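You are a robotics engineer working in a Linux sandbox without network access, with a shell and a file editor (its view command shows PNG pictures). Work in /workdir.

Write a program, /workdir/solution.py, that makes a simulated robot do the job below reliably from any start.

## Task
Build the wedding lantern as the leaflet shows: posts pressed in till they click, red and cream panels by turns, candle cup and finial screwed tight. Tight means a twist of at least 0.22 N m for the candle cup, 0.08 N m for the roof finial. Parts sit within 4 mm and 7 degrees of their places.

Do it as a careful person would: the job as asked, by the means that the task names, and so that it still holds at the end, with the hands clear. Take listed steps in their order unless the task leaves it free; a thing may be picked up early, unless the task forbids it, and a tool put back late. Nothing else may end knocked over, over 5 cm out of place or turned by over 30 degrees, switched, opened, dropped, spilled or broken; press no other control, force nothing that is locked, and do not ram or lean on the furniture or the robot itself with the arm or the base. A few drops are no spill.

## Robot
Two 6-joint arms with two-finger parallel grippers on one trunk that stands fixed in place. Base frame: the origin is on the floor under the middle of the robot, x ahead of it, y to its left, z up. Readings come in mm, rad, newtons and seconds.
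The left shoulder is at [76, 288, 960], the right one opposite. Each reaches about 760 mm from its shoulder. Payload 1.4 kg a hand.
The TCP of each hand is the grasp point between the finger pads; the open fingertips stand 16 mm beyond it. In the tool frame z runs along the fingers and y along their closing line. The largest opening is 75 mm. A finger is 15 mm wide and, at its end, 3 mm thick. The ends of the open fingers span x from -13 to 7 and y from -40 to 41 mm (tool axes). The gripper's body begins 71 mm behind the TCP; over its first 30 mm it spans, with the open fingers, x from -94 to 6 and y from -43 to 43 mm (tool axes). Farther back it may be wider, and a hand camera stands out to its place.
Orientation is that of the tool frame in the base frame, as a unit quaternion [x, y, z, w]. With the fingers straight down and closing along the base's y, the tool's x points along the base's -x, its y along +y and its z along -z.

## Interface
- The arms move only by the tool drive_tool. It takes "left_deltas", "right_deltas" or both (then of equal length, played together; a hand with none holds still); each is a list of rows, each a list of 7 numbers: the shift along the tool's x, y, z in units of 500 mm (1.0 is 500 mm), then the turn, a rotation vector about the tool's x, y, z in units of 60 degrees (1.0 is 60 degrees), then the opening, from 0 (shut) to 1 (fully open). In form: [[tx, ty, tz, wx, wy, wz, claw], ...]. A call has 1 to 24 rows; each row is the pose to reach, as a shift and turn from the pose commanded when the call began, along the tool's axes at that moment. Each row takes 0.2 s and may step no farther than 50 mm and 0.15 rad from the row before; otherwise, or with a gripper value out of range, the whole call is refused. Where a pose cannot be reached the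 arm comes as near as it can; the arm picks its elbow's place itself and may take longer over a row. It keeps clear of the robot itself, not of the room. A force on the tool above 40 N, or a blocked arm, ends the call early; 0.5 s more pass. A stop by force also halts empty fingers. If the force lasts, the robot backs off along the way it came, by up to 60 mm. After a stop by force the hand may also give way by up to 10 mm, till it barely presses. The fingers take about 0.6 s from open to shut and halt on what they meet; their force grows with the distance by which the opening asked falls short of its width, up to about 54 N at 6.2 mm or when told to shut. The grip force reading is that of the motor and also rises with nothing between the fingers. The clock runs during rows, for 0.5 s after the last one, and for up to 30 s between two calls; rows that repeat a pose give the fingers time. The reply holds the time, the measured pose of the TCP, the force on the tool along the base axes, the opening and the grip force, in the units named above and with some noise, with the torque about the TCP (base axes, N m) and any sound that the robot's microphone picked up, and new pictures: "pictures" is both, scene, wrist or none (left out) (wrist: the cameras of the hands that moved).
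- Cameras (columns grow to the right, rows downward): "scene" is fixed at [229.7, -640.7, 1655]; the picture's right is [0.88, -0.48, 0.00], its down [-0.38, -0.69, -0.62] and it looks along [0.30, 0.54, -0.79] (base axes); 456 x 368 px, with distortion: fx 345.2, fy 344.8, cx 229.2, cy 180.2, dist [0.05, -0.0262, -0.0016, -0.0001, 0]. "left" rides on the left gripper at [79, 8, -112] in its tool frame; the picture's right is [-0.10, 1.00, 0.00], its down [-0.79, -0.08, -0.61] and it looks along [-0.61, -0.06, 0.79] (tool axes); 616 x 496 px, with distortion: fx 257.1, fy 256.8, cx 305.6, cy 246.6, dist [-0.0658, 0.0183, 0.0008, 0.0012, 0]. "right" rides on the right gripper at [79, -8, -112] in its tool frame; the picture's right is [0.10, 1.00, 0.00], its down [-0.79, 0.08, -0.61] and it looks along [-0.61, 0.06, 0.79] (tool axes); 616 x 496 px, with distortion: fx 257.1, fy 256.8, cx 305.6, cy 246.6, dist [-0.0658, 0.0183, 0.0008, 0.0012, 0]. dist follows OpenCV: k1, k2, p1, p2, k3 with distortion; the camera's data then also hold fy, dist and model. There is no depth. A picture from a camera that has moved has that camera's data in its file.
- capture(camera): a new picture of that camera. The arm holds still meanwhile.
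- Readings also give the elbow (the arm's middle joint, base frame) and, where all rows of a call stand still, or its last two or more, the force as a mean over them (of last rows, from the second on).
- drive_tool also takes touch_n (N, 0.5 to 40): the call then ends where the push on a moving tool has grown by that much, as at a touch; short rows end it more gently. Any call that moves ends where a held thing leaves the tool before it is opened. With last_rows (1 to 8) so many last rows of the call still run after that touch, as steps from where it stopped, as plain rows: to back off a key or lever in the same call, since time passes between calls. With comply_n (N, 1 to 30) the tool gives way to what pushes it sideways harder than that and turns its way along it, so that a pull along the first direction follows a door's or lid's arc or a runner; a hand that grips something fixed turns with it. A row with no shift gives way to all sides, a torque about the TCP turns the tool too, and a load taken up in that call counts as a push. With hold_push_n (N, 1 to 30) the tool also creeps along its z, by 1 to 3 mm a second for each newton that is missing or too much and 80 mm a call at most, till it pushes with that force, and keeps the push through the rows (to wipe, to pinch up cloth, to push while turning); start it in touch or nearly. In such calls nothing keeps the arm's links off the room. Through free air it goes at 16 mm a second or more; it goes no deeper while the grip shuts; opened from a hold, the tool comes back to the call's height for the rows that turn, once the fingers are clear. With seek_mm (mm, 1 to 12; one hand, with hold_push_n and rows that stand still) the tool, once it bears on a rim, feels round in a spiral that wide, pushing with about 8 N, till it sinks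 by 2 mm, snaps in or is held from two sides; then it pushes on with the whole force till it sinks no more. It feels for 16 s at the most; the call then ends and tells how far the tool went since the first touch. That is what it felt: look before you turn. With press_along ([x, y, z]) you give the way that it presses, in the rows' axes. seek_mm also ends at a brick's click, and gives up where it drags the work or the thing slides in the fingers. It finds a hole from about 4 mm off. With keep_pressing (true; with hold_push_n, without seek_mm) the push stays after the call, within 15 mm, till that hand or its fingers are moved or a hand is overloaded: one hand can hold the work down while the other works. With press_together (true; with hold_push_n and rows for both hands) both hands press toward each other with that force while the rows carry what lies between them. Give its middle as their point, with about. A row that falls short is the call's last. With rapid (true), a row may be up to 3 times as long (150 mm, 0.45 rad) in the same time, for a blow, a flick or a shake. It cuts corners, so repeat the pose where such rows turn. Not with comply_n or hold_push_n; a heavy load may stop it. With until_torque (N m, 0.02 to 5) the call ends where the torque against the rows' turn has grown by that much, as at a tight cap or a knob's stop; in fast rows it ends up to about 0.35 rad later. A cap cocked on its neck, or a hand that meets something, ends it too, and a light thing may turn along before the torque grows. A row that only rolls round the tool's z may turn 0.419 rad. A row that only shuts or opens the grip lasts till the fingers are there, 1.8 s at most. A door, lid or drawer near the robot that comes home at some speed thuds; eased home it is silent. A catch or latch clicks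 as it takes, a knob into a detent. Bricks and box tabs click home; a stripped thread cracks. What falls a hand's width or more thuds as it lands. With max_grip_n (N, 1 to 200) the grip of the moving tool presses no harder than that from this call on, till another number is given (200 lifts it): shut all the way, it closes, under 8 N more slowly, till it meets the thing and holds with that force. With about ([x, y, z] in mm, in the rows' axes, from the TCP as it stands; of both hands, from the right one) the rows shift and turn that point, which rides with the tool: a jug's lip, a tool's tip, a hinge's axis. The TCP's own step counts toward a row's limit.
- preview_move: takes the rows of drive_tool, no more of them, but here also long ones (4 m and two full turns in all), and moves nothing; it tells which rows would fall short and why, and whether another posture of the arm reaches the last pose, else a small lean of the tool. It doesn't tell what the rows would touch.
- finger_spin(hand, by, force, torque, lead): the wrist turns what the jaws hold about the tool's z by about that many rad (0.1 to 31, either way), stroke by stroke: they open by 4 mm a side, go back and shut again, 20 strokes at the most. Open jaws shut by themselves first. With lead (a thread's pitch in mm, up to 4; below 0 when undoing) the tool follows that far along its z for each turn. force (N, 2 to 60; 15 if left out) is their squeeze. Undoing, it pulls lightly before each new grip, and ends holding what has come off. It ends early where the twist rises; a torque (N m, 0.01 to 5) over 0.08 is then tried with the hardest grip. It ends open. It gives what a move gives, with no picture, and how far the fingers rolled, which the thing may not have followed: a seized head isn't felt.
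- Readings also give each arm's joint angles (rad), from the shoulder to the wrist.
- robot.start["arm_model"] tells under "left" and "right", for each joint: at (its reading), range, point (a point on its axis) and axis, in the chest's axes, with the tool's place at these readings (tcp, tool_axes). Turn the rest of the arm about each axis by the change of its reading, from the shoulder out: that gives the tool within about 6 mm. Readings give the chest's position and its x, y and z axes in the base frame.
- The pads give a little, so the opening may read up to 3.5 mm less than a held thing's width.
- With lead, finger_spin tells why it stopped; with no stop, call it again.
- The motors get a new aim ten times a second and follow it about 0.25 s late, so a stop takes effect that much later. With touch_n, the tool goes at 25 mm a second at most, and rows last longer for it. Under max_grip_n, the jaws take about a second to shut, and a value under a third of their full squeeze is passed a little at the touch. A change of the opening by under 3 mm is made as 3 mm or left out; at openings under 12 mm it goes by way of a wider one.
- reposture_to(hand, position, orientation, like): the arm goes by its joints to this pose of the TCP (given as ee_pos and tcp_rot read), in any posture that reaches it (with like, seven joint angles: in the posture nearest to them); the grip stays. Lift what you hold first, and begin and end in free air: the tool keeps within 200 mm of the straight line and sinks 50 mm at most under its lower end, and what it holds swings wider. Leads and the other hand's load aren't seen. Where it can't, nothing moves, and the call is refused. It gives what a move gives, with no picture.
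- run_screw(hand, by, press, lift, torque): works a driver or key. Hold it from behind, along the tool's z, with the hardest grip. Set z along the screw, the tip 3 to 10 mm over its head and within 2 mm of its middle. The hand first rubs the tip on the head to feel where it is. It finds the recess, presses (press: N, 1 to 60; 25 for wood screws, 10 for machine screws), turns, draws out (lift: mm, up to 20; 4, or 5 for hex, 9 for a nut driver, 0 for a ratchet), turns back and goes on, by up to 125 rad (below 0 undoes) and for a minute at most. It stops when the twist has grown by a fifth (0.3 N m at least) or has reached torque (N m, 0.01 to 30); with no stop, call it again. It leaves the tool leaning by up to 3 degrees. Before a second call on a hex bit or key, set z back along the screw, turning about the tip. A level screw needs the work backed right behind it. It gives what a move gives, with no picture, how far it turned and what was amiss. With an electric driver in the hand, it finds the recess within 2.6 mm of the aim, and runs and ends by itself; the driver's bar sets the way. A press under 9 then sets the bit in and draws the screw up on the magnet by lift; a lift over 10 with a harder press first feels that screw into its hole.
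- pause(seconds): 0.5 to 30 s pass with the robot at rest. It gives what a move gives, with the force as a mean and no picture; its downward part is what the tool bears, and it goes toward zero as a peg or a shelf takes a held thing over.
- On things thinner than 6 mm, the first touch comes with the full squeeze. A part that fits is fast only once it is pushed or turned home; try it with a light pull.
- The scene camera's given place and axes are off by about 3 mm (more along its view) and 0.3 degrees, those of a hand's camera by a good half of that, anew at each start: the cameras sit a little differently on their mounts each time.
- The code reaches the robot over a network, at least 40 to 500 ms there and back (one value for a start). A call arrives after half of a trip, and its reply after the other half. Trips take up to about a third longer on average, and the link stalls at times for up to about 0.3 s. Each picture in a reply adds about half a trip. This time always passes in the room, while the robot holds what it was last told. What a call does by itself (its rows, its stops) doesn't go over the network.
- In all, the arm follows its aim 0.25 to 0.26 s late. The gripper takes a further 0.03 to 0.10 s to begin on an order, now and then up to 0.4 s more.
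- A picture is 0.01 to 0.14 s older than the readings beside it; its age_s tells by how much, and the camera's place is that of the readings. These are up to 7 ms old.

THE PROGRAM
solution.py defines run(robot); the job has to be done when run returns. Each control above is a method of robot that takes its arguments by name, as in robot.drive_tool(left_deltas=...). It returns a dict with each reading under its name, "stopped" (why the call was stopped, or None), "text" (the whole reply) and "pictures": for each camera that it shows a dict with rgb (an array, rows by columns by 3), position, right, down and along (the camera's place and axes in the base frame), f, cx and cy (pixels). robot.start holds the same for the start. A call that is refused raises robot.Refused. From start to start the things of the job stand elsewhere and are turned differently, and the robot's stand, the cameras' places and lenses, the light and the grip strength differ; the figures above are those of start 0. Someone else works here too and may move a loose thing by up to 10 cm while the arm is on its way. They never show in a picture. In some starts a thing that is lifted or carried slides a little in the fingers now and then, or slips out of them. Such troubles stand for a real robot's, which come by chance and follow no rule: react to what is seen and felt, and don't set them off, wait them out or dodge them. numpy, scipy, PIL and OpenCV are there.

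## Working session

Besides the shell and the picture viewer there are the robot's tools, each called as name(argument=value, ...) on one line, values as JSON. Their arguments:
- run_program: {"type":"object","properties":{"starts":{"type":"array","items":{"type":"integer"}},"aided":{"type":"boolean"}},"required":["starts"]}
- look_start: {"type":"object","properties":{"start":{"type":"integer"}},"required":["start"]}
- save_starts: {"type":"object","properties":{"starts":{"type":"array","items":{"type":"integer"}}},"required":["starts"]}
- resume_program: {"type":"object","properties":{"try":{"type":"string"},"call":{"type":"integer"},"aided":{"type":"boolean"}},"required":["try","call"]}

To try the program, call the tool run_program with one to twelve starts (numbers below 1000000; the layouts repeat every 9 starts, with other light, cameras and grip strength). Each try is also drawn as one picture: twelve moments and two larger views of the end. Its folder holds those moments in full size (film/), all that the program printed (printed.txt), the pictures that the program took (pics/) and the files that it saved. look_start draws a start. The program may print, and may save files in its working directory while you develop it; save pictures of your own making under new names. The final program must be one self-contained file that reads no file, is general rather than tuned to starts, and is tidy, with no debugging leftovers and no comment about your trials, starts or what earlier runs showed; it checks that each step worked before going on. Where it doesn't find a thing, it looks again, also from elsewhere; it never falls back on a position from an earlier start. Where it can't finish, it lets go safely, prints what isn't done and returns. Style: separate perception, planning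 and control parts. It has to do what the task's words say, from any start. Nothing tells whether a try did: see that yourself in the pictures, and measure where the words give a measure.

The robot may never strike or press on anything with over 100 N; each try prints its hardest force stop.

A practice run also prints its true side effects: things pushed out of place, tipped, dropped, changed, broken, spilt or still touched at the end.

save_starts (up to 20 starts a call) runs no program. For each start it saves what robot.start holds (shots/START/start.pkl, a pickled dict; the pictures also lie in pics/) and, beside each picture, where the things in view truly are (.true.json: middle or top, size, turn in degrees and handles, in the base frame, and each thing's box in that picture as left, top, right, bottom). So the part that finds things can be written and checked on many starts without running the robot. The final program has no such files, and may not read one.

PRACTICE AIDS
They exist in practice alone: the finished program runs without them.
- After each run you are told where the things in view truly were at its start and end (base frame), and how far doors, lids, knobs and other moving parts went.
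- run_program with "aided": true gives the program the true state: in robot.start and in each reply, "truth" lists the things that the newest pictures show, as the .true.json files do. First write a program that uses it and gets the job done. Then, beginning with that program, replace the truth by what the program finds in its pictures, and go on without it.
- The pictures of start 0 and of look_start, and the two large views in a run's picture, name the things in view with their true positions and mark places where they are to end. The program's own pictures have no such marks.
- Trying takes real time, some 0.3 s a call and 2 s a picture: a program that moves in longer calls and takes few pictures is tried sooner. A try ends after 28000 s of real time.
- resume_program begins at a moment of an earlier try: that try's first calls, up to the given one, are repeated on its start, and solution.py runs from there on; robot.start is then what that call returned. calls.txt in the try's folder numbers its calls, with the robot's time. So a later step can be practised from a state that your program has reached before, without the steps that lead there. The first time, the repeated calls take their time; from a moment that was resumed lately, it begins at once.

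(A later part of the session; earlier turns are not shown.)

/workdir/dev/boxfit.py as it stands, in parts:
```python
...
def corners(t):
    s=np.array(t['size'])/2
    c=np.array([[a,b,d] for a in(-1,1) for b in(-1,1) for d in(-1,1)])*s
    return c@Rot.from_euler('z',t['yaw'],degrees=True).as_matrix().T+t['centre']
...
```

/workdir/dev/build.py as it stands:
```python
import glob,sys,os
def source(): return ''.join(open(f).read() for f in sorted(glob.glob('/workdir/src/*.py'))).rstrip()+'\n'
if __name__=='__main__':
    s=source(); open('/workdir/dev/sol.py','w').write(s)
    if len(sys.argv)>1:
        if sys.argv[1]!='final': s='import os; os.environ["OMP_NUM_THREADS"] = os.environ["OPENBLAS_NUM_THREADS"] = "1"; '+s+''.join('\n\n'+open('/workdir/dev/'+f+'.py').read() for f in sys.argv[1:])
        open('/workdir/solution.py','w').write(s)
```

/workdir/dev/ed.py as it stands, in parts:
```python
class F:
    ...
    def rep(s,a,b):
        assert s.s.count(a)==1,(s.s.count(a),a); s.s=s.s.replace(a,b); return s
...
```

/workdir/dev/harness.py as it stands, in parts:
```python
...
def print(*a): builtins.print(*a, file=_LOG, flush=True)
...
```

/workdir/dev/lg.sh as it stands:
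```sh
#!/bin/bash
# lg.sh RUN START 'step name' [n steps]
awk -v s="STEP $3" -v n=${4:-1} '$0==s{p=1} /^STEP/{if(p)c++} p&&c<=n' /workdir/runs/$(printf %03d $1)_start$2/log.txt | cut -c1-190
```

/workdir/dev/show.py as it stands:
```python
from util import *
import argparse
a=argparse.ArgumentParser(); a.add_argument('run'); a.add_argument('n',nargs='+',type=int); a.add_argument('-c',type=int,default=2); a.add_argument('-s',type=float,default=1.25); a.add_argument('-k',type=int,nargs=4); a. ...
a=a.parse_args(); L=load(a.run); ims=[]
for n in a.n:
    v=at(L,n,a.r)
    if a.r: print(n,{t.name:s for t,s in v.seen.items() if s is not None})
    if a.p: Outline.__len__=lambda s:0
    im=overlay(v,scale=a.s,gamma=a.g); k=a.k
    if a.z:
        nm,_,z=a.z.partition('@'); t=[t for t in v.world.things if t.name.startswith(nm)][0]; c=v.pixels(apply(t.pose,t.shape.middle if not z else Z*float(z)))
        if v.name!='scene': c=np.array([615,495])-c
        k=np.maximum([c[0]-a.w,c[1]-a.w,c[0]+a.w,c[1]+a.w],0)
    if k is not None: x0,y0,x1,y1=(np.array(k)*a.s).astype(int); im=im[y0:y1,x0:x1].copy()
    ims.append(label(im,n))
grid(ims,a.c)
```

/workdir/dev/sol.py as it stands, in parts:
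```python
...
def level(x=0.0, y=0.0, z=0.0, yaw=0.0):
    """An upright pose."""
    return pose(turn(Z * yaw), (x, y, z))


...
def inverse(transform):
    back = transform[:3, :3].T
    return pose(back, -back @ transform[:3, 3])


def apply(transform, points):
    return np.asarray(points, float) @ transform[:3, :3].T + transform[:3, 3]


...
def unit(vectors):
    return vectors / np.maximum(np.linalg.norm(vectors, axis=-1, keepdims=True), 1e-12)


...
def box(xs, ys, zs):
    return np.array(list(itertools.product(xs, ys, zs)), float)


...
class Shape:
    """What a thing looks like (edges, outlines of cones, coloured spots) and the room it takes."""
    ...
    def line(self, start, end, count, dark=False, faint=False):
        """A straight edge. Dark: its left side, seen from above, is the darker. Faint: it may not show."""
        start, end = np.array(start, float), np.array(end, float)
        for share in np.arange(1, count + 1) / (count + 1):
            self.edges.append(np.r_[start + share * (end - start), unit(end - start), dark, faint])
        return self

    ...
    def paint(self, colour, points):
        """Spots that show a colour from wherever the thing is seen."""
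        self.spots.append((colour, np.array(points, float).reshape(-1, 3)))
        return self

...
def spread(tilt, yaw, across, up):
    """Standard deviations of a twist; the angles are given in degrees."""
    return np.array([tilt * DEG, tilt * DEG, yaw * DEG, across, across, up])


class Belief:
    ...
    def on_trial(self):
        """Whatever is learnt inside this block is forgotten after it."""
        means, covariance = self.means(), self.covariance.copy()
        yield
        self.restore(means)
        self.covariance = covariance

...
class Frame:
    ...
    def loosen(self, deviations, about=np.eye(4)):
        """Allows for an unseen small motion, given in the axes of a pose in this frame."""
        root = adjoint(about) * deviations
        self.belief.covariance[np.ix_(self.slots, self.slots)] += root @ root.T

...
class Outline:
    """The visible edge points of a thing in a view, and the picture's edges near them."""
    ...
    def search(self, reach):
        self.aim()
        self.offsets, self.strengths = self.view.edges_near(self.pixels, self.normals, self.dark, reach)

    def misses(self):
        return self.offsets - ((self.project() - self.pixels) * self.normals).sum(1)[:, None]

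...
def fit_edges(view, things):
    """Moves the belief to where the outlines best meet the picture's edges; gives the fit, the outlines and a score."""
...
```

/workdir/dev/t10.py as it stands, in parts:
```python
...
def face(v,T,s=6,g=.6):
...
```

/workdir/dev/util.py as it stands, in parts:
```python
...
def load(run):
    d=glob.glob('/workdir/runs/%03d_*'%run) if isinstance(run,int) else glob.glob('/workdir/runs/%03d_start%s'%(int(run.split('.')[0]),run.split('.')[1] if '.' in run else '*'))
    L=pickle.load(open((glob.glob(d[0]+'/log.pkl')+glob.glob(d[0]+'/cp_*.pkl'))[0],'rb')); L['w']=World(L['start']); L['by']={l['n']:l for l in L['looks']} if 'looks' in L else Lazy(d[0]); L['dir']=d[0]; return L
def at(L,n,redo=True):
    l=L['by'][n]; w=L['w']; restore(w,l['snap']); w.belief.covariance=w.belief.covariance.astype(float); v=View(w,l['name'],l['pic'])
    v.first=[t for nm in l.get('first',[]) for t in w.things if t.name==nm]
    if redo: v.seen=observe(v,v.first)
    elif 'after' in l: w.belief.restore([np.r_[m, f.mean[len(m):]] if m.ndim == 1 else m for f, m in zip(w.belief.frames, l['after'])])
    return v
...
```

View /workdir/view/a.png

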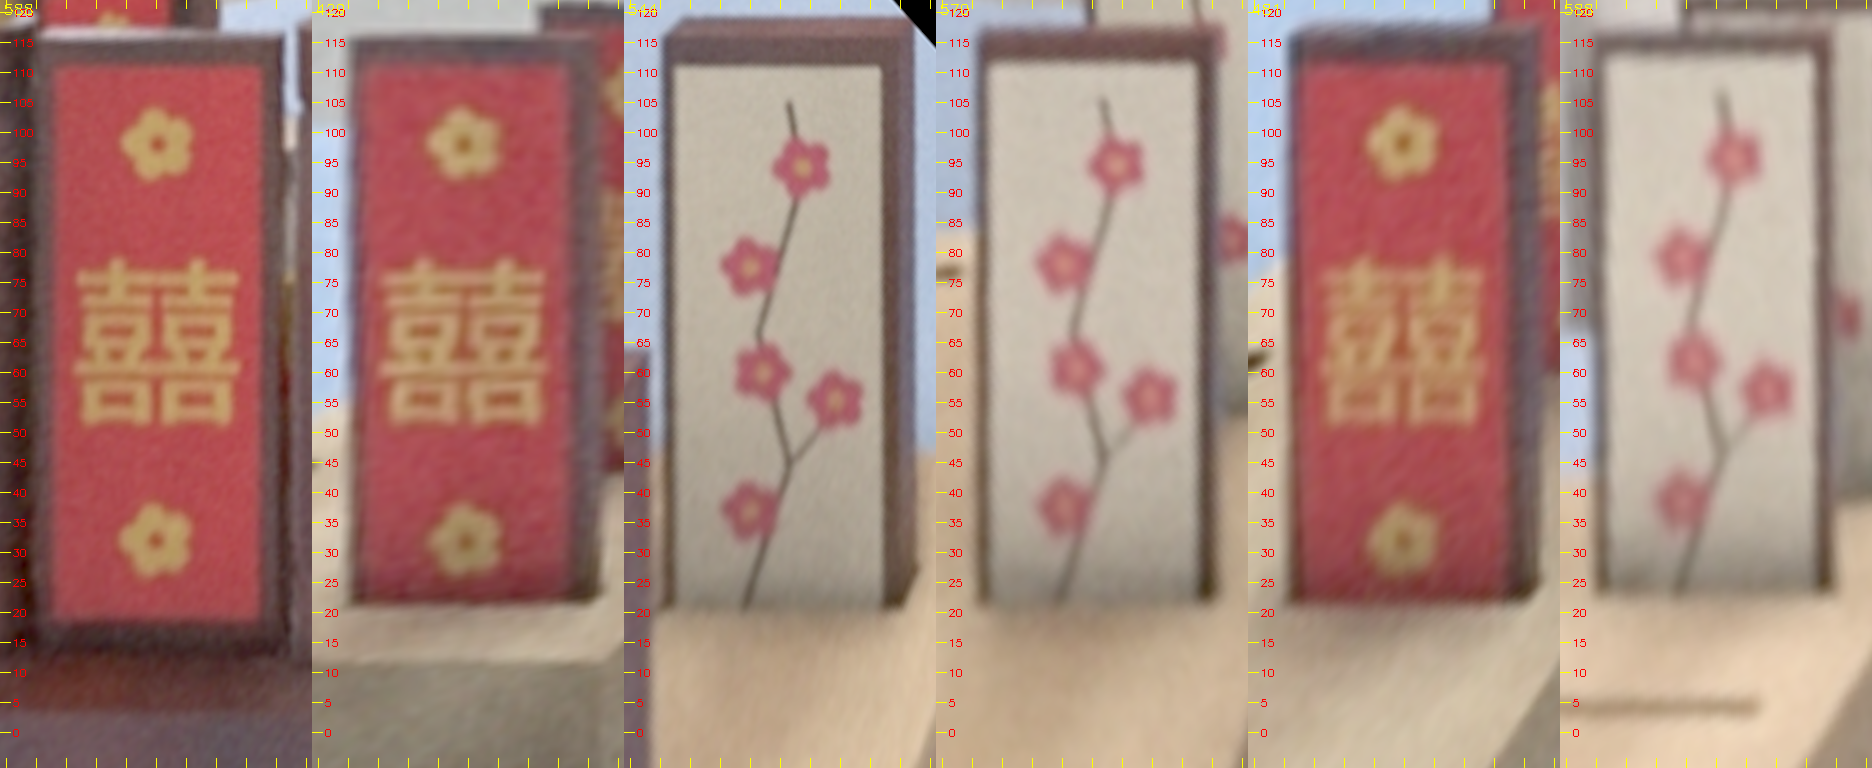

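```bash
cd /workdir/dev; ./lg.sh 24 2 'the crown' 3 | cut -c1-180 | sed 's/missed \[.*\]//' 
```

```text
STEP the crown
  look #709 left crown False n168 a0.10 d[0.  1.8 0.3] seen 1  0.2s
the crown: the crown isn't where it was
  look #711 left seen 2  0.2s
  look #713 left crown True n172 a0.98 d[ 0.6  1.2 -0.5] seen 2  0.2s
  look #715 left crown True n159 a0.95 d[-0.2 -0.5 -0.3] seen 2  0.2s
  look #722 left seen 10  0.4s
  look #723 right seen 7  0.3s
     held [5.4 -52.1 18.9 | 0.1 -150.0 0.0] 23.6
  look #724 left deck True n34 a0.76 d[-0.  0.  0.] crown True n147 a0.95 d[-0. -0. -0.] seen 11  0.3s
  look #725 right deck True n25 a0.96 d[ 0. -0. -0.] crown True n172 a0.92 d[0.1 0.  0. ] seen 8  0.3s
     miss 2.27 [-2.9 -0.4 7.0 | 0.5 0.4 0.1] slack -0.11
  look #727 left deck True n35 a0.69 d[0.3 0.1 0.2] crown True n147 a0.97 d[ 0.  -0.  -0.1] seen 11  0.4s
  look #728 right deck True n25 a0.96 d[ 0.  0. -0.] crown True n172 a0.88 d[0.1 0.  0.1] seen 8  0.2s
     miss 0.68 [-0.9 -0.5 0.3 | 0.5 0.3 0.1] slack -0.08
  look #730 left deck True n39 a0.74 d[-0.   0.   0.6] crown True n147 a0.93 d[-0.1  0.  -0.1] seen 10  0.4s
  look #731 right deck True n25 a0.96 d[-0.  0.  0.] crown True n173 a0.89 d[-0.   0.1  0.2] seen 6  0.5s
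     offset [0.4 0.8 3.8 | 0.9 0.2 0.2] [-1.4  0.8 -1.1]
  look #733 left deck True n39 a0.85 d[ 0.2  0.3 -0.5] crown True n147 a0.98 d[-0.2  0.   0.1] seen 8  0.4s
  look #734 right deck True n25 a0.96 d[ 0.  0. -0.] crown True n173 a0.90 d[ 0. -0. -0.] seen 5  0.4s
     offset [1.0 -0.1 -0.0 | 0.3 0.1 0.0] [ 1.5 -0.4  1.7]
  look #737 left deck True n21 a0.81 d[ 0.   0.3 -0.2] seen 7  0.3s
  look #738 right deck True n25 a0.92 d[ 0.1 -0.1 -0. ] seen 4  0.4s
== checkpoint s18 call 738 t 1253.3 1254.4
   cpu 7.3 22:06:47
STEP the roof
  look #742 left roof True n94 a0.88 d[ 0.5  1.8 -0.2] seen 1  0.1s
  look #744 left roof True n100 a0.96 d[-0.1 -0.7 -0.3] seen 1  0.1s
  look #751 left seen 0  0.0s
  look #752 right seen 4  0.3s
     slip? [(np.float64(0.56), 90), (np.float64(0.96), 51)] [40.7 0.1 41.1 | -23.2 -132.1 10.0]
     held [37.1 0.0 45.5 | -16.1 -133.5 6.9] 24.8
  look #753 left crown None n11 a0.55 d[0. 0. 0.] roof True n89 a0.89 d[ 0. -0.  0.] seen 1  0.1s
  look #754 right crown True n57 a0.88 d[ 0.1  0.1 -0. ] roof True n52 a0.92 d[ 0. -0.  0.] seen 6  0.2s
     miss 4.18 [-1.5 -1.4 -0.1 | 0.0 1.1 -5.8] slack 0.04
  look #756 left crown None n6 a1.00 d[-0.1 -0.3  0.3] roof True n89 a0.89 d[ 0.1 -0.  -0. ] seen 2  0.2s
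  look #757 right crown True n52 a0.88 d[ 0. -0. -0.] roof True n52 a0.92 d[ 0.1 -0.   0.2] seen 6  0.2s
     miss 0.78 [-1.0 1.2 -1.5 | 0.4 0.5 -0.2] slack 0.04
  look #759 left crown None n9 a0.11 d[0.4 0.7 0.1] roof True n89 a0.87 d[ 0.  0. -0.] seen 2  0.3s
  look #760 right crown True n16 a0.69 d[0. 0. 0.] roof True n52 a0.92 d[0.1 0.3 0.2] seen 6  0.2s
     offset [-0.6 0.7 4.1 | 0.2 0.1 -0.2] [ 2.  -1.9 -0.6]
  look #762 left crown None n8 a0.50 d[-0.2  0.6  0.1] roof True n89 a0.85 d[-0.1  0.1 -0. ] seen 2  0.2s
  look #763 right crown True n16 a0.81 d[-0. -0.  0.] roof True n52 a0.90 d[0.1 0.4 0.7] seen 6  0.3s
     offset [-0.0 0.1 1.1 | 0.1 -0.0 -0.1] [ 2.9 -2.   1.4]
  look #766 left crown None n0 a0.00 d[0. 0. 0.] seen 0  0.0s
  look #767 right crown True n16 a0.88 d[-0. -0.  0.] seen 5  0.2s
== checkpoint s19 call 767 t 1306.3 1307.3
   cpu 5.0 22:08:13
STEP the finial
  look #771 right finial True n50 a0.87 d[ 1.  -1.5  0.4] seen 1  0.2s
  look #773 right finial True n47 a0.88 d[-0.8  0.1 -0.4] seen 1  0.2s
  look #779 right seen 1  0.2s
     held [7.0 0.0 17.8 | 12.9 -146.0 -3.7] 23.6
  look #780 right roof True n89 a0.89 d[-0. -0.  0.] finial True n36 a0.91 d[-0.1 -0.   0.2] seen 2  0.1s
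     miss 1.63 [-1.3 -2.2 2.8 | 0.7 -1.9 40.1] slack 0.14
  look #782 right roof True n89 a0.87 d[-0.3  0.3 -0.3] finial True n36 a0.85 d[0.1 0.  0. ] seen 2  0.2s
     miss 0.47 [0.1 -0.1 1.5 | 0.4 -0.7 40.1] slack 0.14
  look #784 right roof True n82 a0.85 d[ 0.8  0.4 -1.3] finial True n36 a0.79 d[ 0.2  0.  -0. ] seen 2  0.2s
     offset [-0.5 -0.9 8.4 | 1.0 -2.3 39.8] [-6.1 -3.7  7.3]
the finial: the finial doesn't go in
  look #790 right seen 1  0.2s
  look #791 left seen 1  0.3s
     held [6.6 0.0 18.1 | 13.2 -148.8 -3.4] 23.6
  look #793 right roof False n88 a0.17 d[-0. -0. -0.] finial True n36 a0.84 d[-0.  0.  0.] seen 1  0.3s
  look #794 left roof False n100 a0.31 d[ 0. -0. -0.] finial True n16 a1.00 d[-0.   1.7 -0.4] seen 1  0.3s
the finial: the roof isn't where it was
  look #799 right seen 0  0.1s
  look #800 left seen 0  0.2s
     held [6.5 0.1 18.2 | 13.4 -150.0 -3.1] 23.6
  look #801 right roof False n90 a0.19 d[-0. -0.  0.] finial True n36 a0.84 d[-0.1 -0.   0. ] seen 1  0.2s
  look #802 left roof False n101 a0.34 d[0. 0. 0.] finial None n10 a0.90 d[0. 0. 0.] seen 0  0.3s
the finial: the roof isn't where it was
  look #807 right seen 0  0.2s
  look #808 left seen 0  0.2s
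     held [6.5 0.1 18.1 | 13.5 -150.4 -3.0] 23.6
  look #809 right roof False n88 a0.20 d[ 0.  0. -0.] finial True n36 a0.82 d[0. 0. 0.] seen 1  0.2s
  look #810 left roof False n101 a0.29 d[0. 0. 0.] finial None n10 a0.80 d[0. 0. 0.] seen 0  0.3s
the finial: the roof isn't where it was
  look #815 right seen 0  0.1s
  look #816 left seen 0  0.2s
     held [6.7 0.1 17.8 | 13.5 -150.4 -2.9] 23.6
  look #817 right roof False n90 a0.20 d[-0. -0.  0.] finial True n36 a0.90 d[-0.1 -0.1  0.1] seen 1  0.2s
  look #818 left roof False n102 a0.25 d[0. 0. 0.] finial None n7 a0.71 d[0. 0. 0.] seen 0  0.3s
the finial: the roof isn't where it was
FAILED the finial
```

```bash
cd /workdir/dev; python3 show.py 24.2 738 757 763 767 782 784 790 791 -s 2 -c 4 -z "crown@30" -w 120 -g .7
```

```text
(no output)
```

View /workdir/view/a.png

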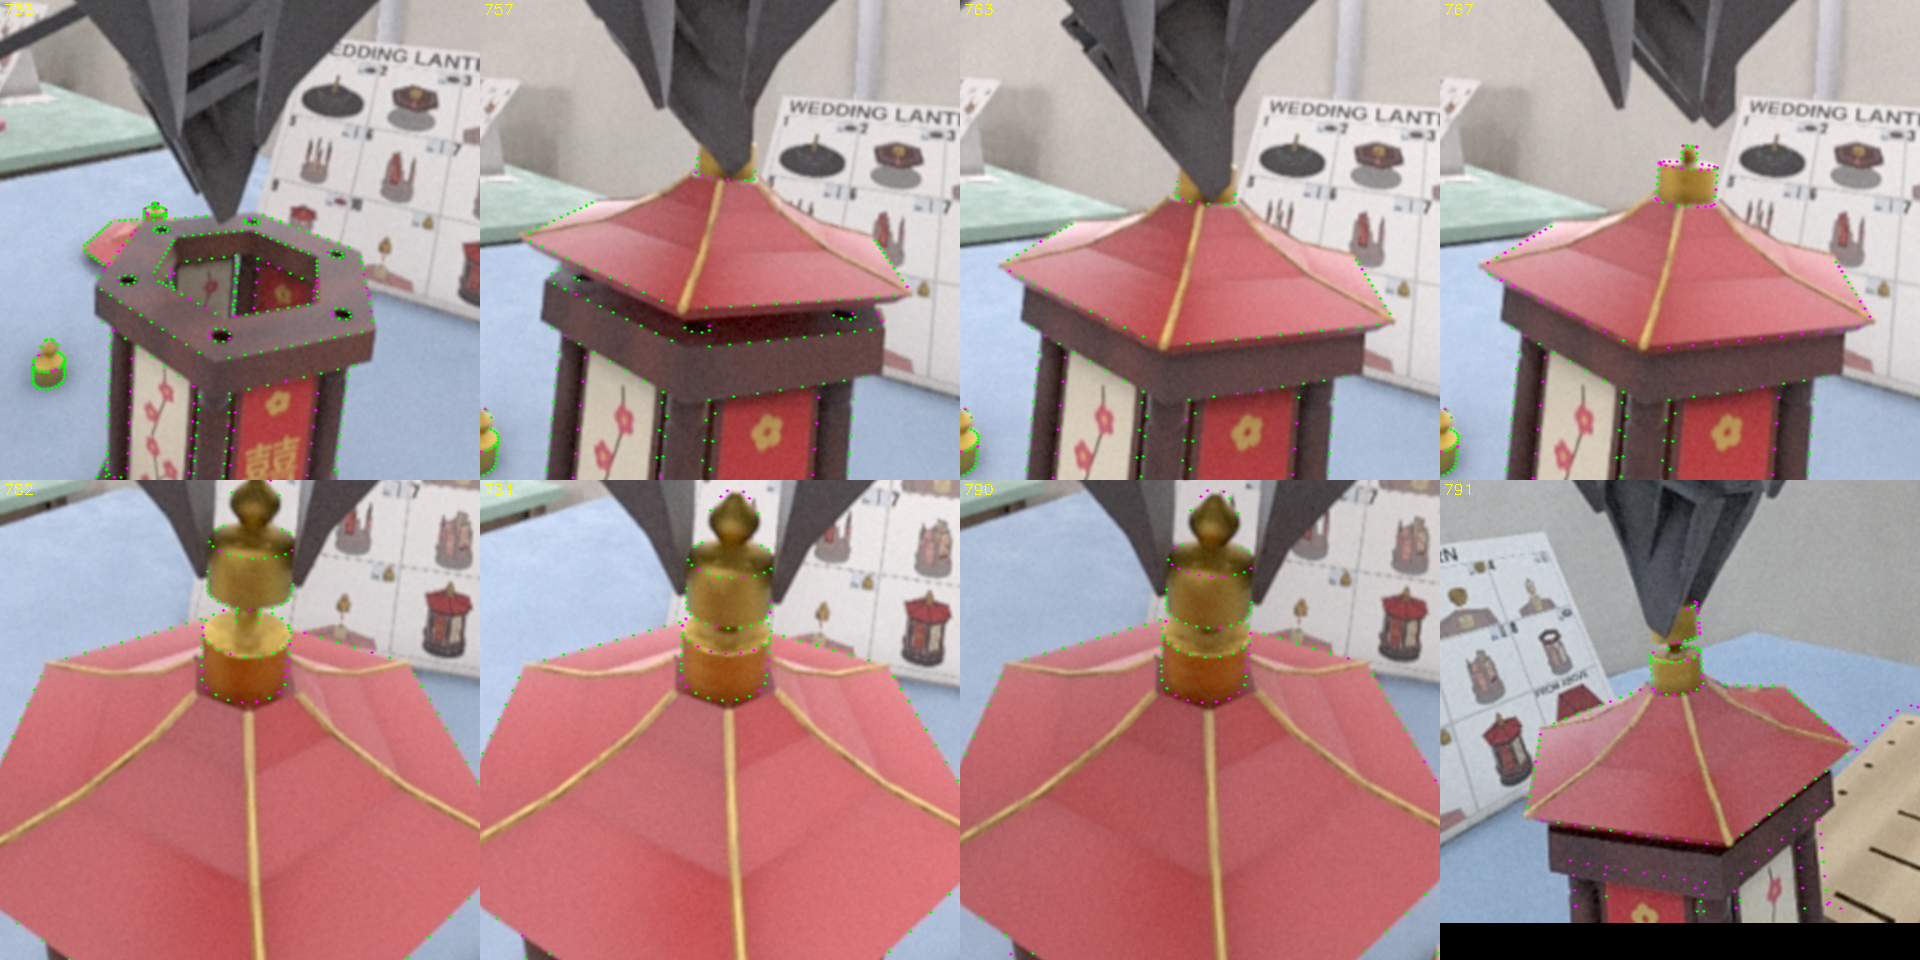

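```bash
cd /workdir/dev; cat > sm.sh <<'EOF'
#!/bin/bash
# sm.sh RUN 'step' nsteps starts...
r=$1; st=$2; n=$3; shift 3
for s in "$@"; do echo -n "=== $s"; ./lg.sh $r $s "$st" $n | grep -E "STEP|miss |offset|placed|^[a-z][a-z0-9 ]*: " | awk '/miss /{m=$0; c++; next} /offset/{if(m!=""){print m " (" c ")"; m=""; c=0}} {print}' | sed 's/slack.*(/(/; s/^ *//; s/^[a-z][a-z0-9 ]*: \(.*\)/@!\1/; s/offset //' | tr '\n' ' ' | sed 's/STEP/\n/g; s/@/\n     /g' | cut -c1-230; echo; done
EOF
chmod +x sm.sh; ./sm.sh 24 'the deck' 3 9 1 2 3 4 5 6 7 8; ./sm.sh 24 'post 1' 6 1 2 3 7
```

```text
=== 9
 the deck miss 0.87 [-1.7 -0.3 -2.3 | 0.3 0.6 0.1] (4) [0.2 -0.6 38.3 | 0.3 0.1 0.2] [ 0.1 -0.6 -0.9] [-0.1 -0.2 0.2 | 0.2 -0.1 0.1] [-0.3 -0.1 -0.9] 
 the candle cup miss 0.63 [0.5 -0.8 1.4 | -0.6 -0.3 -40.4] (4) [-0.4 0.1 5.5 | -0.3 0.2 -40.6] [1.3 0.6 5.5] 
 the candle miss 0.32 [-0.6 -0.3 -1.6 | -0.6 -0.2 -40.2] (2) [-0.5 -0.4 10.5 | -0.6 -0.1 -40.2] [-0.7 -0.5 -1.1] [-0.2 -0.5 1.5 | -0.6 -0.0 -40.1] [2.6 1.2 2.5] 

=== 1
 the deck miss 0.26 [-0.7 0.8 -0.3 | 0.6 0.3 -0.1] (4) [-0.0 0.0 36.8 | 0.0 0.1 0.2] [ 2.7 -2.3 -1.9] [0.0 0.1 0.0 | 0.1 0.1 0.1] [-2.3  2.3 -1.8] 
 the candle cup miss 0.57 [-0.6 0.7 0.1 | 0.0 0.4 -20.1] (2) [-1.2 -0.5 5.5 | -0.0 0.4 -20.3] [-1.2 -1.3  6.5] 
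 the candle miss 0.50 [-0.3 0.4 -1.0 | 0.5 0.3 -39.9] (3) [-0.6 -0.2 11.8 | 0.2 0.4 -39.9] [ 0.7 -0.2  1.3] [0.8 -0.1 3.2 | 0.6 -0.5 -39.9] [ 0.  -0.5  0.6] 
     !the candle doesn't go in miss 0.46 [0.2 0.4 2.2 | 0.0 -0.2 -39.9] (2) [-1.1 0.5 10.0 | -0.5 1.0 -39.9] [-2.4 -1.2 -0.3] [0.2 0.4 2.1 | -0.2 0.0 -39.9] [-2.3 -0.7  1.9] 

=== 2
 the deck miss 0.68 [-1.1 0.8 -1.7 | 0.0 0.2 -60.0] (4) [0.9 -2.3 35.5 | 0.4 -0.2 -59.4] [-3.6 -1.3 -2. ] [1.7 -1.6 1.2 | -0.3 -0.3 -59.4] [ 0.7 -1.1 -1.2] 
 the candle cup miss 0.75 [-0.8 -0.9 -2.2 | -0.0 0.3 10.0] (3) [-0.1 -0.5 5.5 | -0.3 0.4 10.0] [-0.4  0.1  2. ] 
 the candle miss 0.32 [-0.2 -0.2 -1.8 | 0.3 0.2 30.2] (3) [0.9 -0.8 12.6 | 0.0 -0.6 30.2] [ 1.  -1.5  2.2] 
     !the candle doesn't go in miss 0.35 [0.2 0.1 0.7 | -0.1 0.1 30.4] (2) [0.5 0.3 12.4 | -0.3 -0.2 30.4] [ 0.  -1.   3.6] 
     !the candle doesn't go in miss 0.31 [-0.3 -0.0 0.1 | 0.3 -0.0 30.1] (4) [-0.1 -0.0 12.2 | 0.4 0.2 30.0] [-0.7 -0.6  5.4] 
     !the candle doesn't go in miss 0.51 [-0.4 0.7 0.4 | 0.1 -0.1 20.4] (3) [-1.1 0.7 11.4 | 0.2 0.4 20.4] [-4.4  2.7  2.6] [2.6 -0.1 14.9 | -0.6 -1.6 20.3] [-4.5  3.4  9. ] 
     !the candle doesn't go in miss 0.73 [0.9 -0.0 0.7 | -0.1 -0.2 30.2] (6) [0.5 0.1 9.1 | -0.2 -0.2 30.2] [-0.3 -0.5  0.6] [1.6 0.0 2.3 | -0.2 -0.5 30.2] [-1.7  2.3  1.9] 

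=== 3
 the deck miss 0.88 [-1.2 -0.6 -1.3 | 0.0 0.4 -59.9] (3) [2.0 -0.8 40.3 | 0.5 -0.1 -60.0] [-1.6 -0.6 -0.9] 
     !the deck doesn't go in miss 0.99 [-1.4 0.4 -1.4 | -0.1 0.1 -60.0] (3) [3.2 -0.6 39.0 | 0.1 -0.6 -60.1] [-1.4 -1.5  0.2] [1.4 -0.9 2.9 | 0.1 -0.7 -60.3] [-1.5 -0.1 -1.7] 
 the candle cup miss 0.20 [-0.2 -0.1 -0.5 | 0.1 0.1 10.2] (3) [-0.0 -1.0 5.7 | -0.4 0.3 10.2] [-3.3 -0.8  4. ] 
 the candle miss 0.17 [-0.1 -0.0 0.0 | -0.2 -0.3 30.0] (4) [0.3 0.5 12.3 | -0.2 -0.3 30.0] [1.2 0.1 1.4] 
     !the candle doesn't go in miss 0.45 [0.9 -0.4 0.8 | -0.1 -0.2 30.0] (2) [0.3 0.1 9.4 | -0.4 0.5 30.1] [-3.4 -0.7  0.5] [0.3 0.1 1.2 | -0.6 0.7 30.1] [-1.1 -1.   2.4] 

=== 4
 the deck miss 0.62 [-1.0 -0.2 -2.4 | 0.4 0.2 0.1] (3) [3.6 -0.2 34.6 | 0.1 -0.2 0.5] [ 0.1 -0.1 -2. ] [2.3 -0.0 0.2 | -0.0 -0.1 0.4] [-2.2 -0.2 -1.5] 
 the candle cup miss 0.61 [0.7 -0.7 0.2 | -0.4 -0.1 -40.2] (4) [-0.5 -0.4 5.6 | -0.3 0.4 -40.4] [2.8 1.6 6.8] 
 the candle miss 0.52 [-0.8 -0.1 -1.6 | 0.0 -0.0 -59.8] (3) [0.0 0.1 11.2 | 0.1 0.1 -59.8] [0.8 0.3 1.2] [0.5 -0.3 0.9 | 0.2 0.1 -59.8] [-3.1 -1.2  1. ] 

=== 5
 the deck miss 0.65 [-1.1 0.1 -2.2 | -0.4 0.1 -60.1] (4) [1.2 -2.1 37.2 | -0.1 -0.1 -59.7] [-0.4  0.3 -1. ] [0.6 -0.2 -0.0 | -0.2 0.2 -60.0] [-3.1 -1.3 -1.5] 
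 the candle cup miss 0.44 [-1.0 -0.1 0.4 | 0.1 0.3 20.2] (2) [-1.1 -1.3 5.4 | -0.3 0.4 20.1] [-2.6 -0.9  7. ] 
 the candle miss 0.31 [-0.7 -0.2 -2.1 | -0.1 0.4 29.7] (2) [-0.9 -0.5 9.8 | -0.1 0.3 29.8] [1.  0.1 0.7] [-0.3 0.1 1.7 | 0.2 -0.1 29.8] [-2.2  0.8  2.7] 

=== 6
 the deck miss 0.44 [-0.8 1.0 -1.1 | 0.4 -0.1 0.1] (4) [-0.8 0.9 37.7 | 0.3 -0.2 0.2] [ 0.8  0.6 -0.9] [-0.6 0.4 0.3 | 0.4 -0.1 0.1] [-2.4  2.  -1.3] 
 the candle cup miss 0.75 [-1.3 -0.1 -2.7 | -0.4 0.0 -39.9] (4) [-0.8 -0.4 5.4 | -0.2 0.2 -40.2] [-5.5 -2.4  3.9] 
 the candle miss 0.40 [-0.5 0.2 -1.2 | 0.0 0.3 -29.8] (3) [-1.4 -0.4 10.2 | 0.0 1.4 -29.8] [1.2 0.2 0.1] [-0.6 -0.7 2.0 | 0.0 0.6 -29.8] [-0.4  1.5  3.3] 

=== 7
 the deck miss 0.69 [-0.1 -1.0 1.7 | -0.4 0.5 -0.3] (5) [-0.5 0.2 37.3 | -0.2 0.5 -0.3] [ 0.4 -0.2 -1.5] [-0.6 0.2 0.1 | 0.0 0.4 -0.2] [-3.6  1.2 -1. ] 
 the candle cup miss 0.46 [0.4 -0.6 1.5 | -0.4 -0.0 -69.9] (4) [-0.5 -0.3 5.5 | -0.1 0.2 -70.1] [0.9 1.  3.5] 
 the candle miss 0.17 [0.3 0.2 0.6 | 0.1 -0.2 -40.1] (3) [0.2 0.3 11.5 | 0.1 -0.2 -40.1] [ 0.1 -0.5  1. ] [0.3 0.2 1.4 | 0.0 -0.1 -40.1] [-1.8 -0.6  2.1] 

=== 8
 the deck miss 0.64 [-0.5 0.9 -1.7 | 0.0 0.4 -0.1] (4) [0.1 -2.3 35.1 | -0.8 0.4 -0.4] [ 0.7 -1.1 -1.7] [1.1 -3.2 -0.9 | -0.9 0.5 -0.7] [-0.1  0.8 -1.1] 
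 the candle cup miss 0.52 [0.3 1.4 -0.4 | 0.2 0.3 -49.6] (2) [0.2 0.7 5.3 | 0.3 0.3 -49.6] [ 1.  -1.   5.1] 
 the candle miss 0.15 [-0.1 -0.1 0.5 | 0.3 -0.1 -20.4] (2) [0.4 0.9 7.8 | 0.8 0.3 -20.3] [ 1.1 -1.1 -0.3] [0.7 -0.0 1.5 | 0.8 0.3 -20.3] [ 0.8 -1.   3.3] 

=== 1
 post 1 miss 0.72 [0.4 -0.6 2.1 | -0.1 0.1 -140.0] (2) [-1.4 1.0 4.5 | -0.4 0.5 -139.8] [ 0.9  1.4 -0.2] 
 post 2 miss 0.05 [-0.1 -0.3 0.0 | -0.1 -0.1 -59.9] (2) [-2.0 -2.2 6.2 | -1.2 0.2 -60.0] [ 0.2 -0.1  0.6] 
 post 3 miss 0.55 [-0.5 0.3 0.2 | -0.1 0.1 -160.4] (2) [0.8 -1.9 7.8 | 0.7 -1.9 -160.3] [-0.9  0.   0.6] 
 post 4 miss 0.34 [0.6 -0.4 0.1 | 0.0 0.2 19.9] (2) [-0.3 2.1 11.6 | 0.8 0.2 20.0] [2.7 0.6 8.2] 
     !the post 4 doesn't go in miss 0.70 [-0.2 0.7 2.1 | 0.1 0.1 19.9] (2) [-0.0 0.2 7.3 | 0.4 0.0 19.9] [-1.5  0.2  1.3] 
 post 5 miss 0.36 [-0.2 -0.3 1.3 | 0.6 -0.0 150.2] (2) [-0.0 -0.5 5.4 | 0.4 0.3 150.2] [-2.5 -1.3 -0.5] 
 post 6 miss 0.09 [0.1 -0.1 -0.2 | 0.0 -0.5 100.1] (2) [0.0 -0.2 14.6 | 0.6 0.3 100.0] [ 0.3 -0.7 16.1] 
     !the post 6 doesn't go in miss 0.32 [-0.3 -0.3 1.0 | 0.5 -0.1 100.2] (2) [-9.3 0.1 6.9 | 3.9 2.9 100.2] [-2.4 -1.4 -0.5] 

=== 2
 post 1 miss 0.47 [-1.2 0.8 0.3 | -0.3 -0.1 -80.0] (2) [0.3 0.1 8.7 | -0.3 -0.0 -79.9] [ 0.1 -0.5  0.9] 
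 post 2 miss 0.25 [-0.2 -0.2 -0.5 | -0.3 -0.1 -140.0] (2) [-2.0 1.8 5.5 | -0.7 0.7 -140.0] [1.9 0.2 0.4] 
 post 3 miss 0.47 [-0.3 0.4 2.5 | 0.0 0.1 -40.0] (2) [-1.6 -2.3 5.7 | -1.0 0.3 -40.0] [0.  0.2 0.5] 
 post 4 miss 0.28 [0.1 -0.2 1.1 | 0.4 0.1 170.1] (2) [-0.4 0.2 6.3 | 0.4 0.2 170.0] [0.  0.3 0.8] 
 post 5 miss 0.45 [0.4 0.0 0.1 | -0.1 0.3 39.8] (2) [-2.8 8.3 12.1 | 5.5 0.4 39.8] [ 2.3  0.3 11.4] 
     !the post 5 doesn't go in miss 0.61 [0.4 -1.2 0.2 | -0.5 0.1 39.7] (2) [0.1 -0.3 4.8 | -0.1 0.0 39.8] [-1.3  0.2  0.1] 
 post 6 miss 0.45 [0.5 -0.3 -0.0 | -0.2 -0.0 110.1] (3) [-0.5 0.1 6.1 | 0.2 0.2 110.1] [ 0.2 -0.4  0.6] 

=== 3
 post 1 miss 0.21 [-0.1 0.5 0.8 | -0.2 0.1 -139.8] (2) [0.4 -0.0 6.7 | 0.2 -0.3 -139.8] [-0.4  0.1  0.9] 
 post 2 miss 0.37 [0.0 0.5 -0.1 | 0.1 0.1 -60.0] (2) [-2.6 -1.2 11.2 | -1.6 0.4 -59.9] [2.5 1.1 6.8] 
     !the post 2 doesn't go in miss 0.62 [1.2 0.7 0.8 | 0.1 -0.3 -60.0] (6) [-0.6 -1.2 5.6 | -0.5 -0.2 -60.0] [-0.5 -0.1  1. ] 
 post 3 miss 0.62 [-0.4 1.0 -0.5 | -0.8 0.2 -160.1] (2) [-1.3 2.3 6.8 | -1.0 1.1 -160.1] [-3.8 -2.2 -0.1] 
 post 4 miss 0.49 [0.6 -0.6 -1.2 | -0.1 -0.0 10.2] (3) [0.9 -2.0 7.0 | -1.1 -0.4 10.2] [-0.4 -0.4  0.2] 
 post 5 miss 0.61 [-0.2 -0.6 1.5 | 0.3 0.1 149.7] (2) [-0.4 -0.2 5.8 | -0.1 0.4 149.8] [0.  1.  0.3] 
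 post 6 miss 0.29 [0.4 0.4 1.1 | 0.2 -0.1 89.9] (2) [-8.4 2.5 12.4 | 4.8 2.9 89.9] [ 0.1  1.5 13. ] 
     !the post 6 doesn't go in miss 0.31 [0.2 0.5 0.0 | -0.1 -0.0 90.2] (4) [0.5 -0.0 5.7 | -1.5 -0.8 90.1] [-0.9  0.1  0.4] 

=== 7
 post 1 miss 0.29 [-0.2 0.6 0.4 | 0.0 -0.1 -110.1] (2) [-3.2 -1.1 11.8 | -2.0 0.1 -110.1] [-2.8 -1.9  4.2] 
     !the post 1 doesn't go in miss 0.33 [-0.4 0.0 -0.3 | -0.0 -0.0 -110.1] (2) [0.3 0.1 8.1 | 0.4 -0.2 -110.1] [-1.1  0.   0.1] 
 post 2 miss 0.50 [-0.6 -0.1 0.8 | 0.0 0.3 -170.2] (2) [-0.5 0.1 6.7 | 0.3 0.1 -170.2] [-0.8  0.   0.5] 
 post 3 miss 0.56 [0.1 -0.7 1.1 | -0.1 0.3 -60.0] (2) [-0.1 0.2 7.2 | 0.0 0.3 -60.0] [ 0.8 -0.4  0.2] 
 post 4 miss 0.18 [0.6 -0.3 1.0 | 0.4 0.1 140.0] (2) [0.1 -0.1 6.5 | 0.4 0.5 140.0] [-1.3 -0.7  0.8] 
 post 5 miss 0.41 [-0.6 0.2 0.9 | 0.1 0.3 20.2] (2) [-4.3 7.1 6.4 | 4.2 1.7 20.2] [1.2 0.1 0.4] 
 post 6 miss 0.57 [-0.2 0.3 1.1 | 0.3 -0.3 89.8] (2) [-6.6 -0.7 6.8 | 2.5 2.8 89.9] [ 0.3 -0.1  0.7] 
```

```bash
cd /workdir; cp -r src src_bak5; cd dev; cat ed.py; python3 - <<'EOF'
from ed import F
f=F('b_shapes')
f.r('''        self.edges, self.cones, self.spots, self.solids = [], [], [], []
''','''        self.edges, self.faces, self.cones, self.spots, self.solids = [], [], [], [], []
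''')
f.r('''    def circle(self, radius''','''    def face(self, corners, counts):
        """A bright, flat patch in a dark frame; its corners run clockwise as seen from its front."""
        patch = Shape()
        for start, end, count in zip(corners, np.roll(corners, -1, 0), counts):
            patch.line(start, end, count, dark=True)
        self.faces.append((corners.mean(0), unit(np.cross(corners[2] - corners[1], corners[1] - corners[0])), patch.edges))
        return self

    def circle(self, radius''')
f.r('''        rows = list(self.edges)
''','''        rows = list(self.edges)
        for middle, normal, edges in self.faces:
            rows += edges if unit(eye - middle) @ normal > 0.2 else []
''')
f.r('''        shape.line(corners[low], corners[low + 1], 12)
    return shape.paint(colour''','''        shape.line(corners[low], corners[low + 1], 12)
    for yaw in (0, np.pi):
        shape.face(apply(level(yaw=yaw), box([2.5], (-17.5, 17.5), (18.7, 111.3))[[0, 1, 3, 2]]), (18, 8, 18, 8))
    return shape.paint(colour''')
f.w()
f=F('d_vision')
f.r('slope.sum(2)[:, 1:-1] <= 0','slope[:, 1:-1, 0] <= 0')
f.w()
EOF
python3 build.py
cat > t11.py <<'EOF'
from util import *
import collections
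R=collections.defaultdict(list)
for run in ('24.2','24.3','24.5','24.9'):
  L=load(run)
  for n in list(L['by'])[::2]:
    if n<400: continue
    v=at(L,n,False); w=v.world
    for t in w.panels:
        if not t.found: continue
        e=apply(inverse(t.pose),v.camera.place)-Z*60; d=np.linalg.norm(e)
        if abs(e[0])/d<.5 or d>290: continue
        if len(Outline(v,t))<60: continue
        with w.belief.on_trial():
            t.loosen(spread(1,1,2,2)); fit,ol,sc=fit_edges(v,[t])
            if not ol or sc<.8: continue
            o=ol[0]; o.search(2); m=o.misses(); wt=(np.minimum(o.strengths/12,1)**2)/(1+(m/1.)**2)**2; b=wt.argmax(1); i=np.arange(len(o)); m=m[i,b]; s=o.strengths[i,b]
            for p,way,dk,J,mm,ss in zip(o.points,o.ways,o.dark,o.jacobian,m,s):
                if ss<10 or abs(way[0])>.5: continue
                if abs(way[2])>.5: key=('side',np.sign(p[0]*e[0])); g=J[4]*np.sign(p[1])
                else: key=('z%.0f'%p[2],np.sign(p[0]*e[0])); g=J[5]
                R[(t.name[:3],int(dk))+key].append(mm/g)
for k in sorted(R): print(k,len(R[k]),'%.2f +- %.2f'%(np.median(R[k]),np.std(R[k])))
EOF
python3 t11.py
```

```text
class F:
    def __init__(s,k):
        import glob; s.p=glob.glob(f'/workdir/src/{k}*.py')[0]; s.s=open(s.p).read()
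    def rep(s,a,b):
        assert s.s.count(a)==1,(s.s.count(a),a); s.s=s.s.replace(a,b); return s
    def cut(s,a,b,new):
        assert s.s.count(a)==1,(s.s.count(a),a); i=s.s.index(a); j=s.s.index(b,i+len(a)) if b else len(s.s); s.s=s.s[:i]+new+s.s[j:]; return s
    def __enter__(s): return s
    def __exit__(s,e,*a):
        if e is None: open(s.p,'w').write(s.s)Traceback (most recent call last):
  File "<stdin>", line 3, in <module>
AttributeError: 'F' object has no attribute 'r'
```

```bash
cd /workdir/dev; python3 - <<'EOF'
from ed import F
with F('b') as f:
  f.rep('''        self.edges, self.cones, self.spots, self.solids = [], [], [], []
''','''        self.edges, self.faces, self.cones, self.spots, self.solids = [], [], [], [], []
''')
  f.rep('''    def circle(self, radius''','''    def face(self, corners, counts):
        """A bright, flat patch in a dark frame; its corners run clockwise as seen from its front."""
        patch = Shape()
        for start, end, count in zip(corners, np.roll(corners, -1, 0), counts):
            patch.line(start, end, count, dark=True)
        self.faces.append((corners.mean(0), unit(np.cross(corners[2] - corners[1], corners[1] - corners[0])), patch.edges))
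        return self

    def circle(self, radius''')
  f.rep('''        rows = list(self.edges)
''','''        rows = list(self.edges)
        for middle, normal, edges in self.faces:
            rows += edges if unit(eye - middle) @ normal > 0.2 else []
''')
  f.rep('''        shape.line(corners[low], corners[low + 1], 12)
    return shape.paint(colour''','''        shape.line(corners[low], corners[low + 1], 12)
    for yaw in (0, np.pi):
        shape.face(apply(level(yaw=yaw), box([2.5], (-17.5, 17.5), (18.7, 111.3))[[0, 1, 3, 2]]), (18, 8, 18, 8))
    return shape.paint(colour''')
with F('d') as f:
  f.rep('slope.sum(2)[:, 1:-1] <= 0','slope[:, 1:-1, 0] <= 0')
EOF
python3 build.py; time python3 t11.py
```

```text
('cre', 0, 'side', np.float64(-1.0)) 411 0.09 +- 0.39
('cre', 0, 'side', np.float64(1.0)) 1044 0.21 +- 0.36
('cre', 0, 'z0', np.float64(1.0)) 46 0.21 +- 0.43
('cre', 0, 'z116', np.float64(-1.0)) 235 0.13 +- 0.34
('cre', 0, 'z116', np.float64(1.0)) 206 0.17 +- 0.15
('cre', 1, 'side', np.float64(1.0)) 1826 -0.32 +- 0.22
('cre', 1, 'z111', np.float64(1.0)) 406 -0.45 +- 0.16
('cre', 1, 'z19', np.float64(1.0)) 152 -0.16 +- 0.22
('red', 0, 'side', np.float64(-1.0)) 738 -0.02 +- 0.64
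('red', 0, 'side', np.float64(1.0)) 1957 0.30 +- 0.50
('red', 0, 'z0', np.float64(1.0)) 17 0.05 +- 0.65
('red', 0, 'z116', np.float64(-1.0)) 405 0.21 +- 0.26
('red', 0, 'z116', np.float64(1.0)) 445 0.12 +- 0.19
('red', 1, 'side', np.float64(1.0)) 3629 -0.29 +- 0.17
('red', 1, 'z111', np.float64(1.0)) 791 -0.56 +- 0.19
('red', 1, 'z19', np.float64(1.0)) 577 -0.16 +- 0.30
real	0m24.275s
user	0m37.972s
sys	0m0.356s
```

```bash
cd /workdir/dev; sed -i 's/(-17.5, 17.5), (18.7, 111.3)/(-17, 17), (18.5, 110.5)/' ../src/b_shapes.py; python3 build.py; python3 t11.py
```

```text
('cre', 0, 'side', np.float64(-1.0)) 444 0.07 +- 0.37
('cre', 0, 'side', np.float64(1.0)) 1146 0.02 +- 0.33
('cre', 0, 'z0', np.float64(1.0)) 46 0.13 +- 0.22
('cre', 0, 'z116', np.float64(-1.0)) 267 -0.06 +- 0.29
('cre', 0, 'z116', np.float64(1.0)) 235 -0.07 +- 0.16
('cre', 1, 'side', np.float64(1.0)) 2090 -0.00 +- 0.19
('cre', 1, 'z110', np.float64(1.0)) 468 0.14 +- 0.09
('cre', 1, 'z18', np.float64(1.0)) 144 0.07 +- 0.24
('red', 0, 'side', np.float64(-1.0)) 915 -0.02 +- 0.64
('red', 0, 'side', np.float64(1.0)) 2733 0.04 +- 0.45
('red', 0, 'z0', np.float64(1.0)) 21 -0.02 +- 0.59
('red', 0, 'z116', np.float64(-1.0)) 644 -0.04 +- 0.28
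('red', 0, 'z116', np.float64(1.0)) 636 -0.05 +- 0.14
('red', 1, 'side', np.float64(1.0)) 5191 -0.02 +- 0.14
('red', 1, 'z110', np.float64(1.0)) 1181 0.07 +- 0.11
('red', 1, 'z18', np.float64(1.0)) 737 0.03 +- 0.13
```

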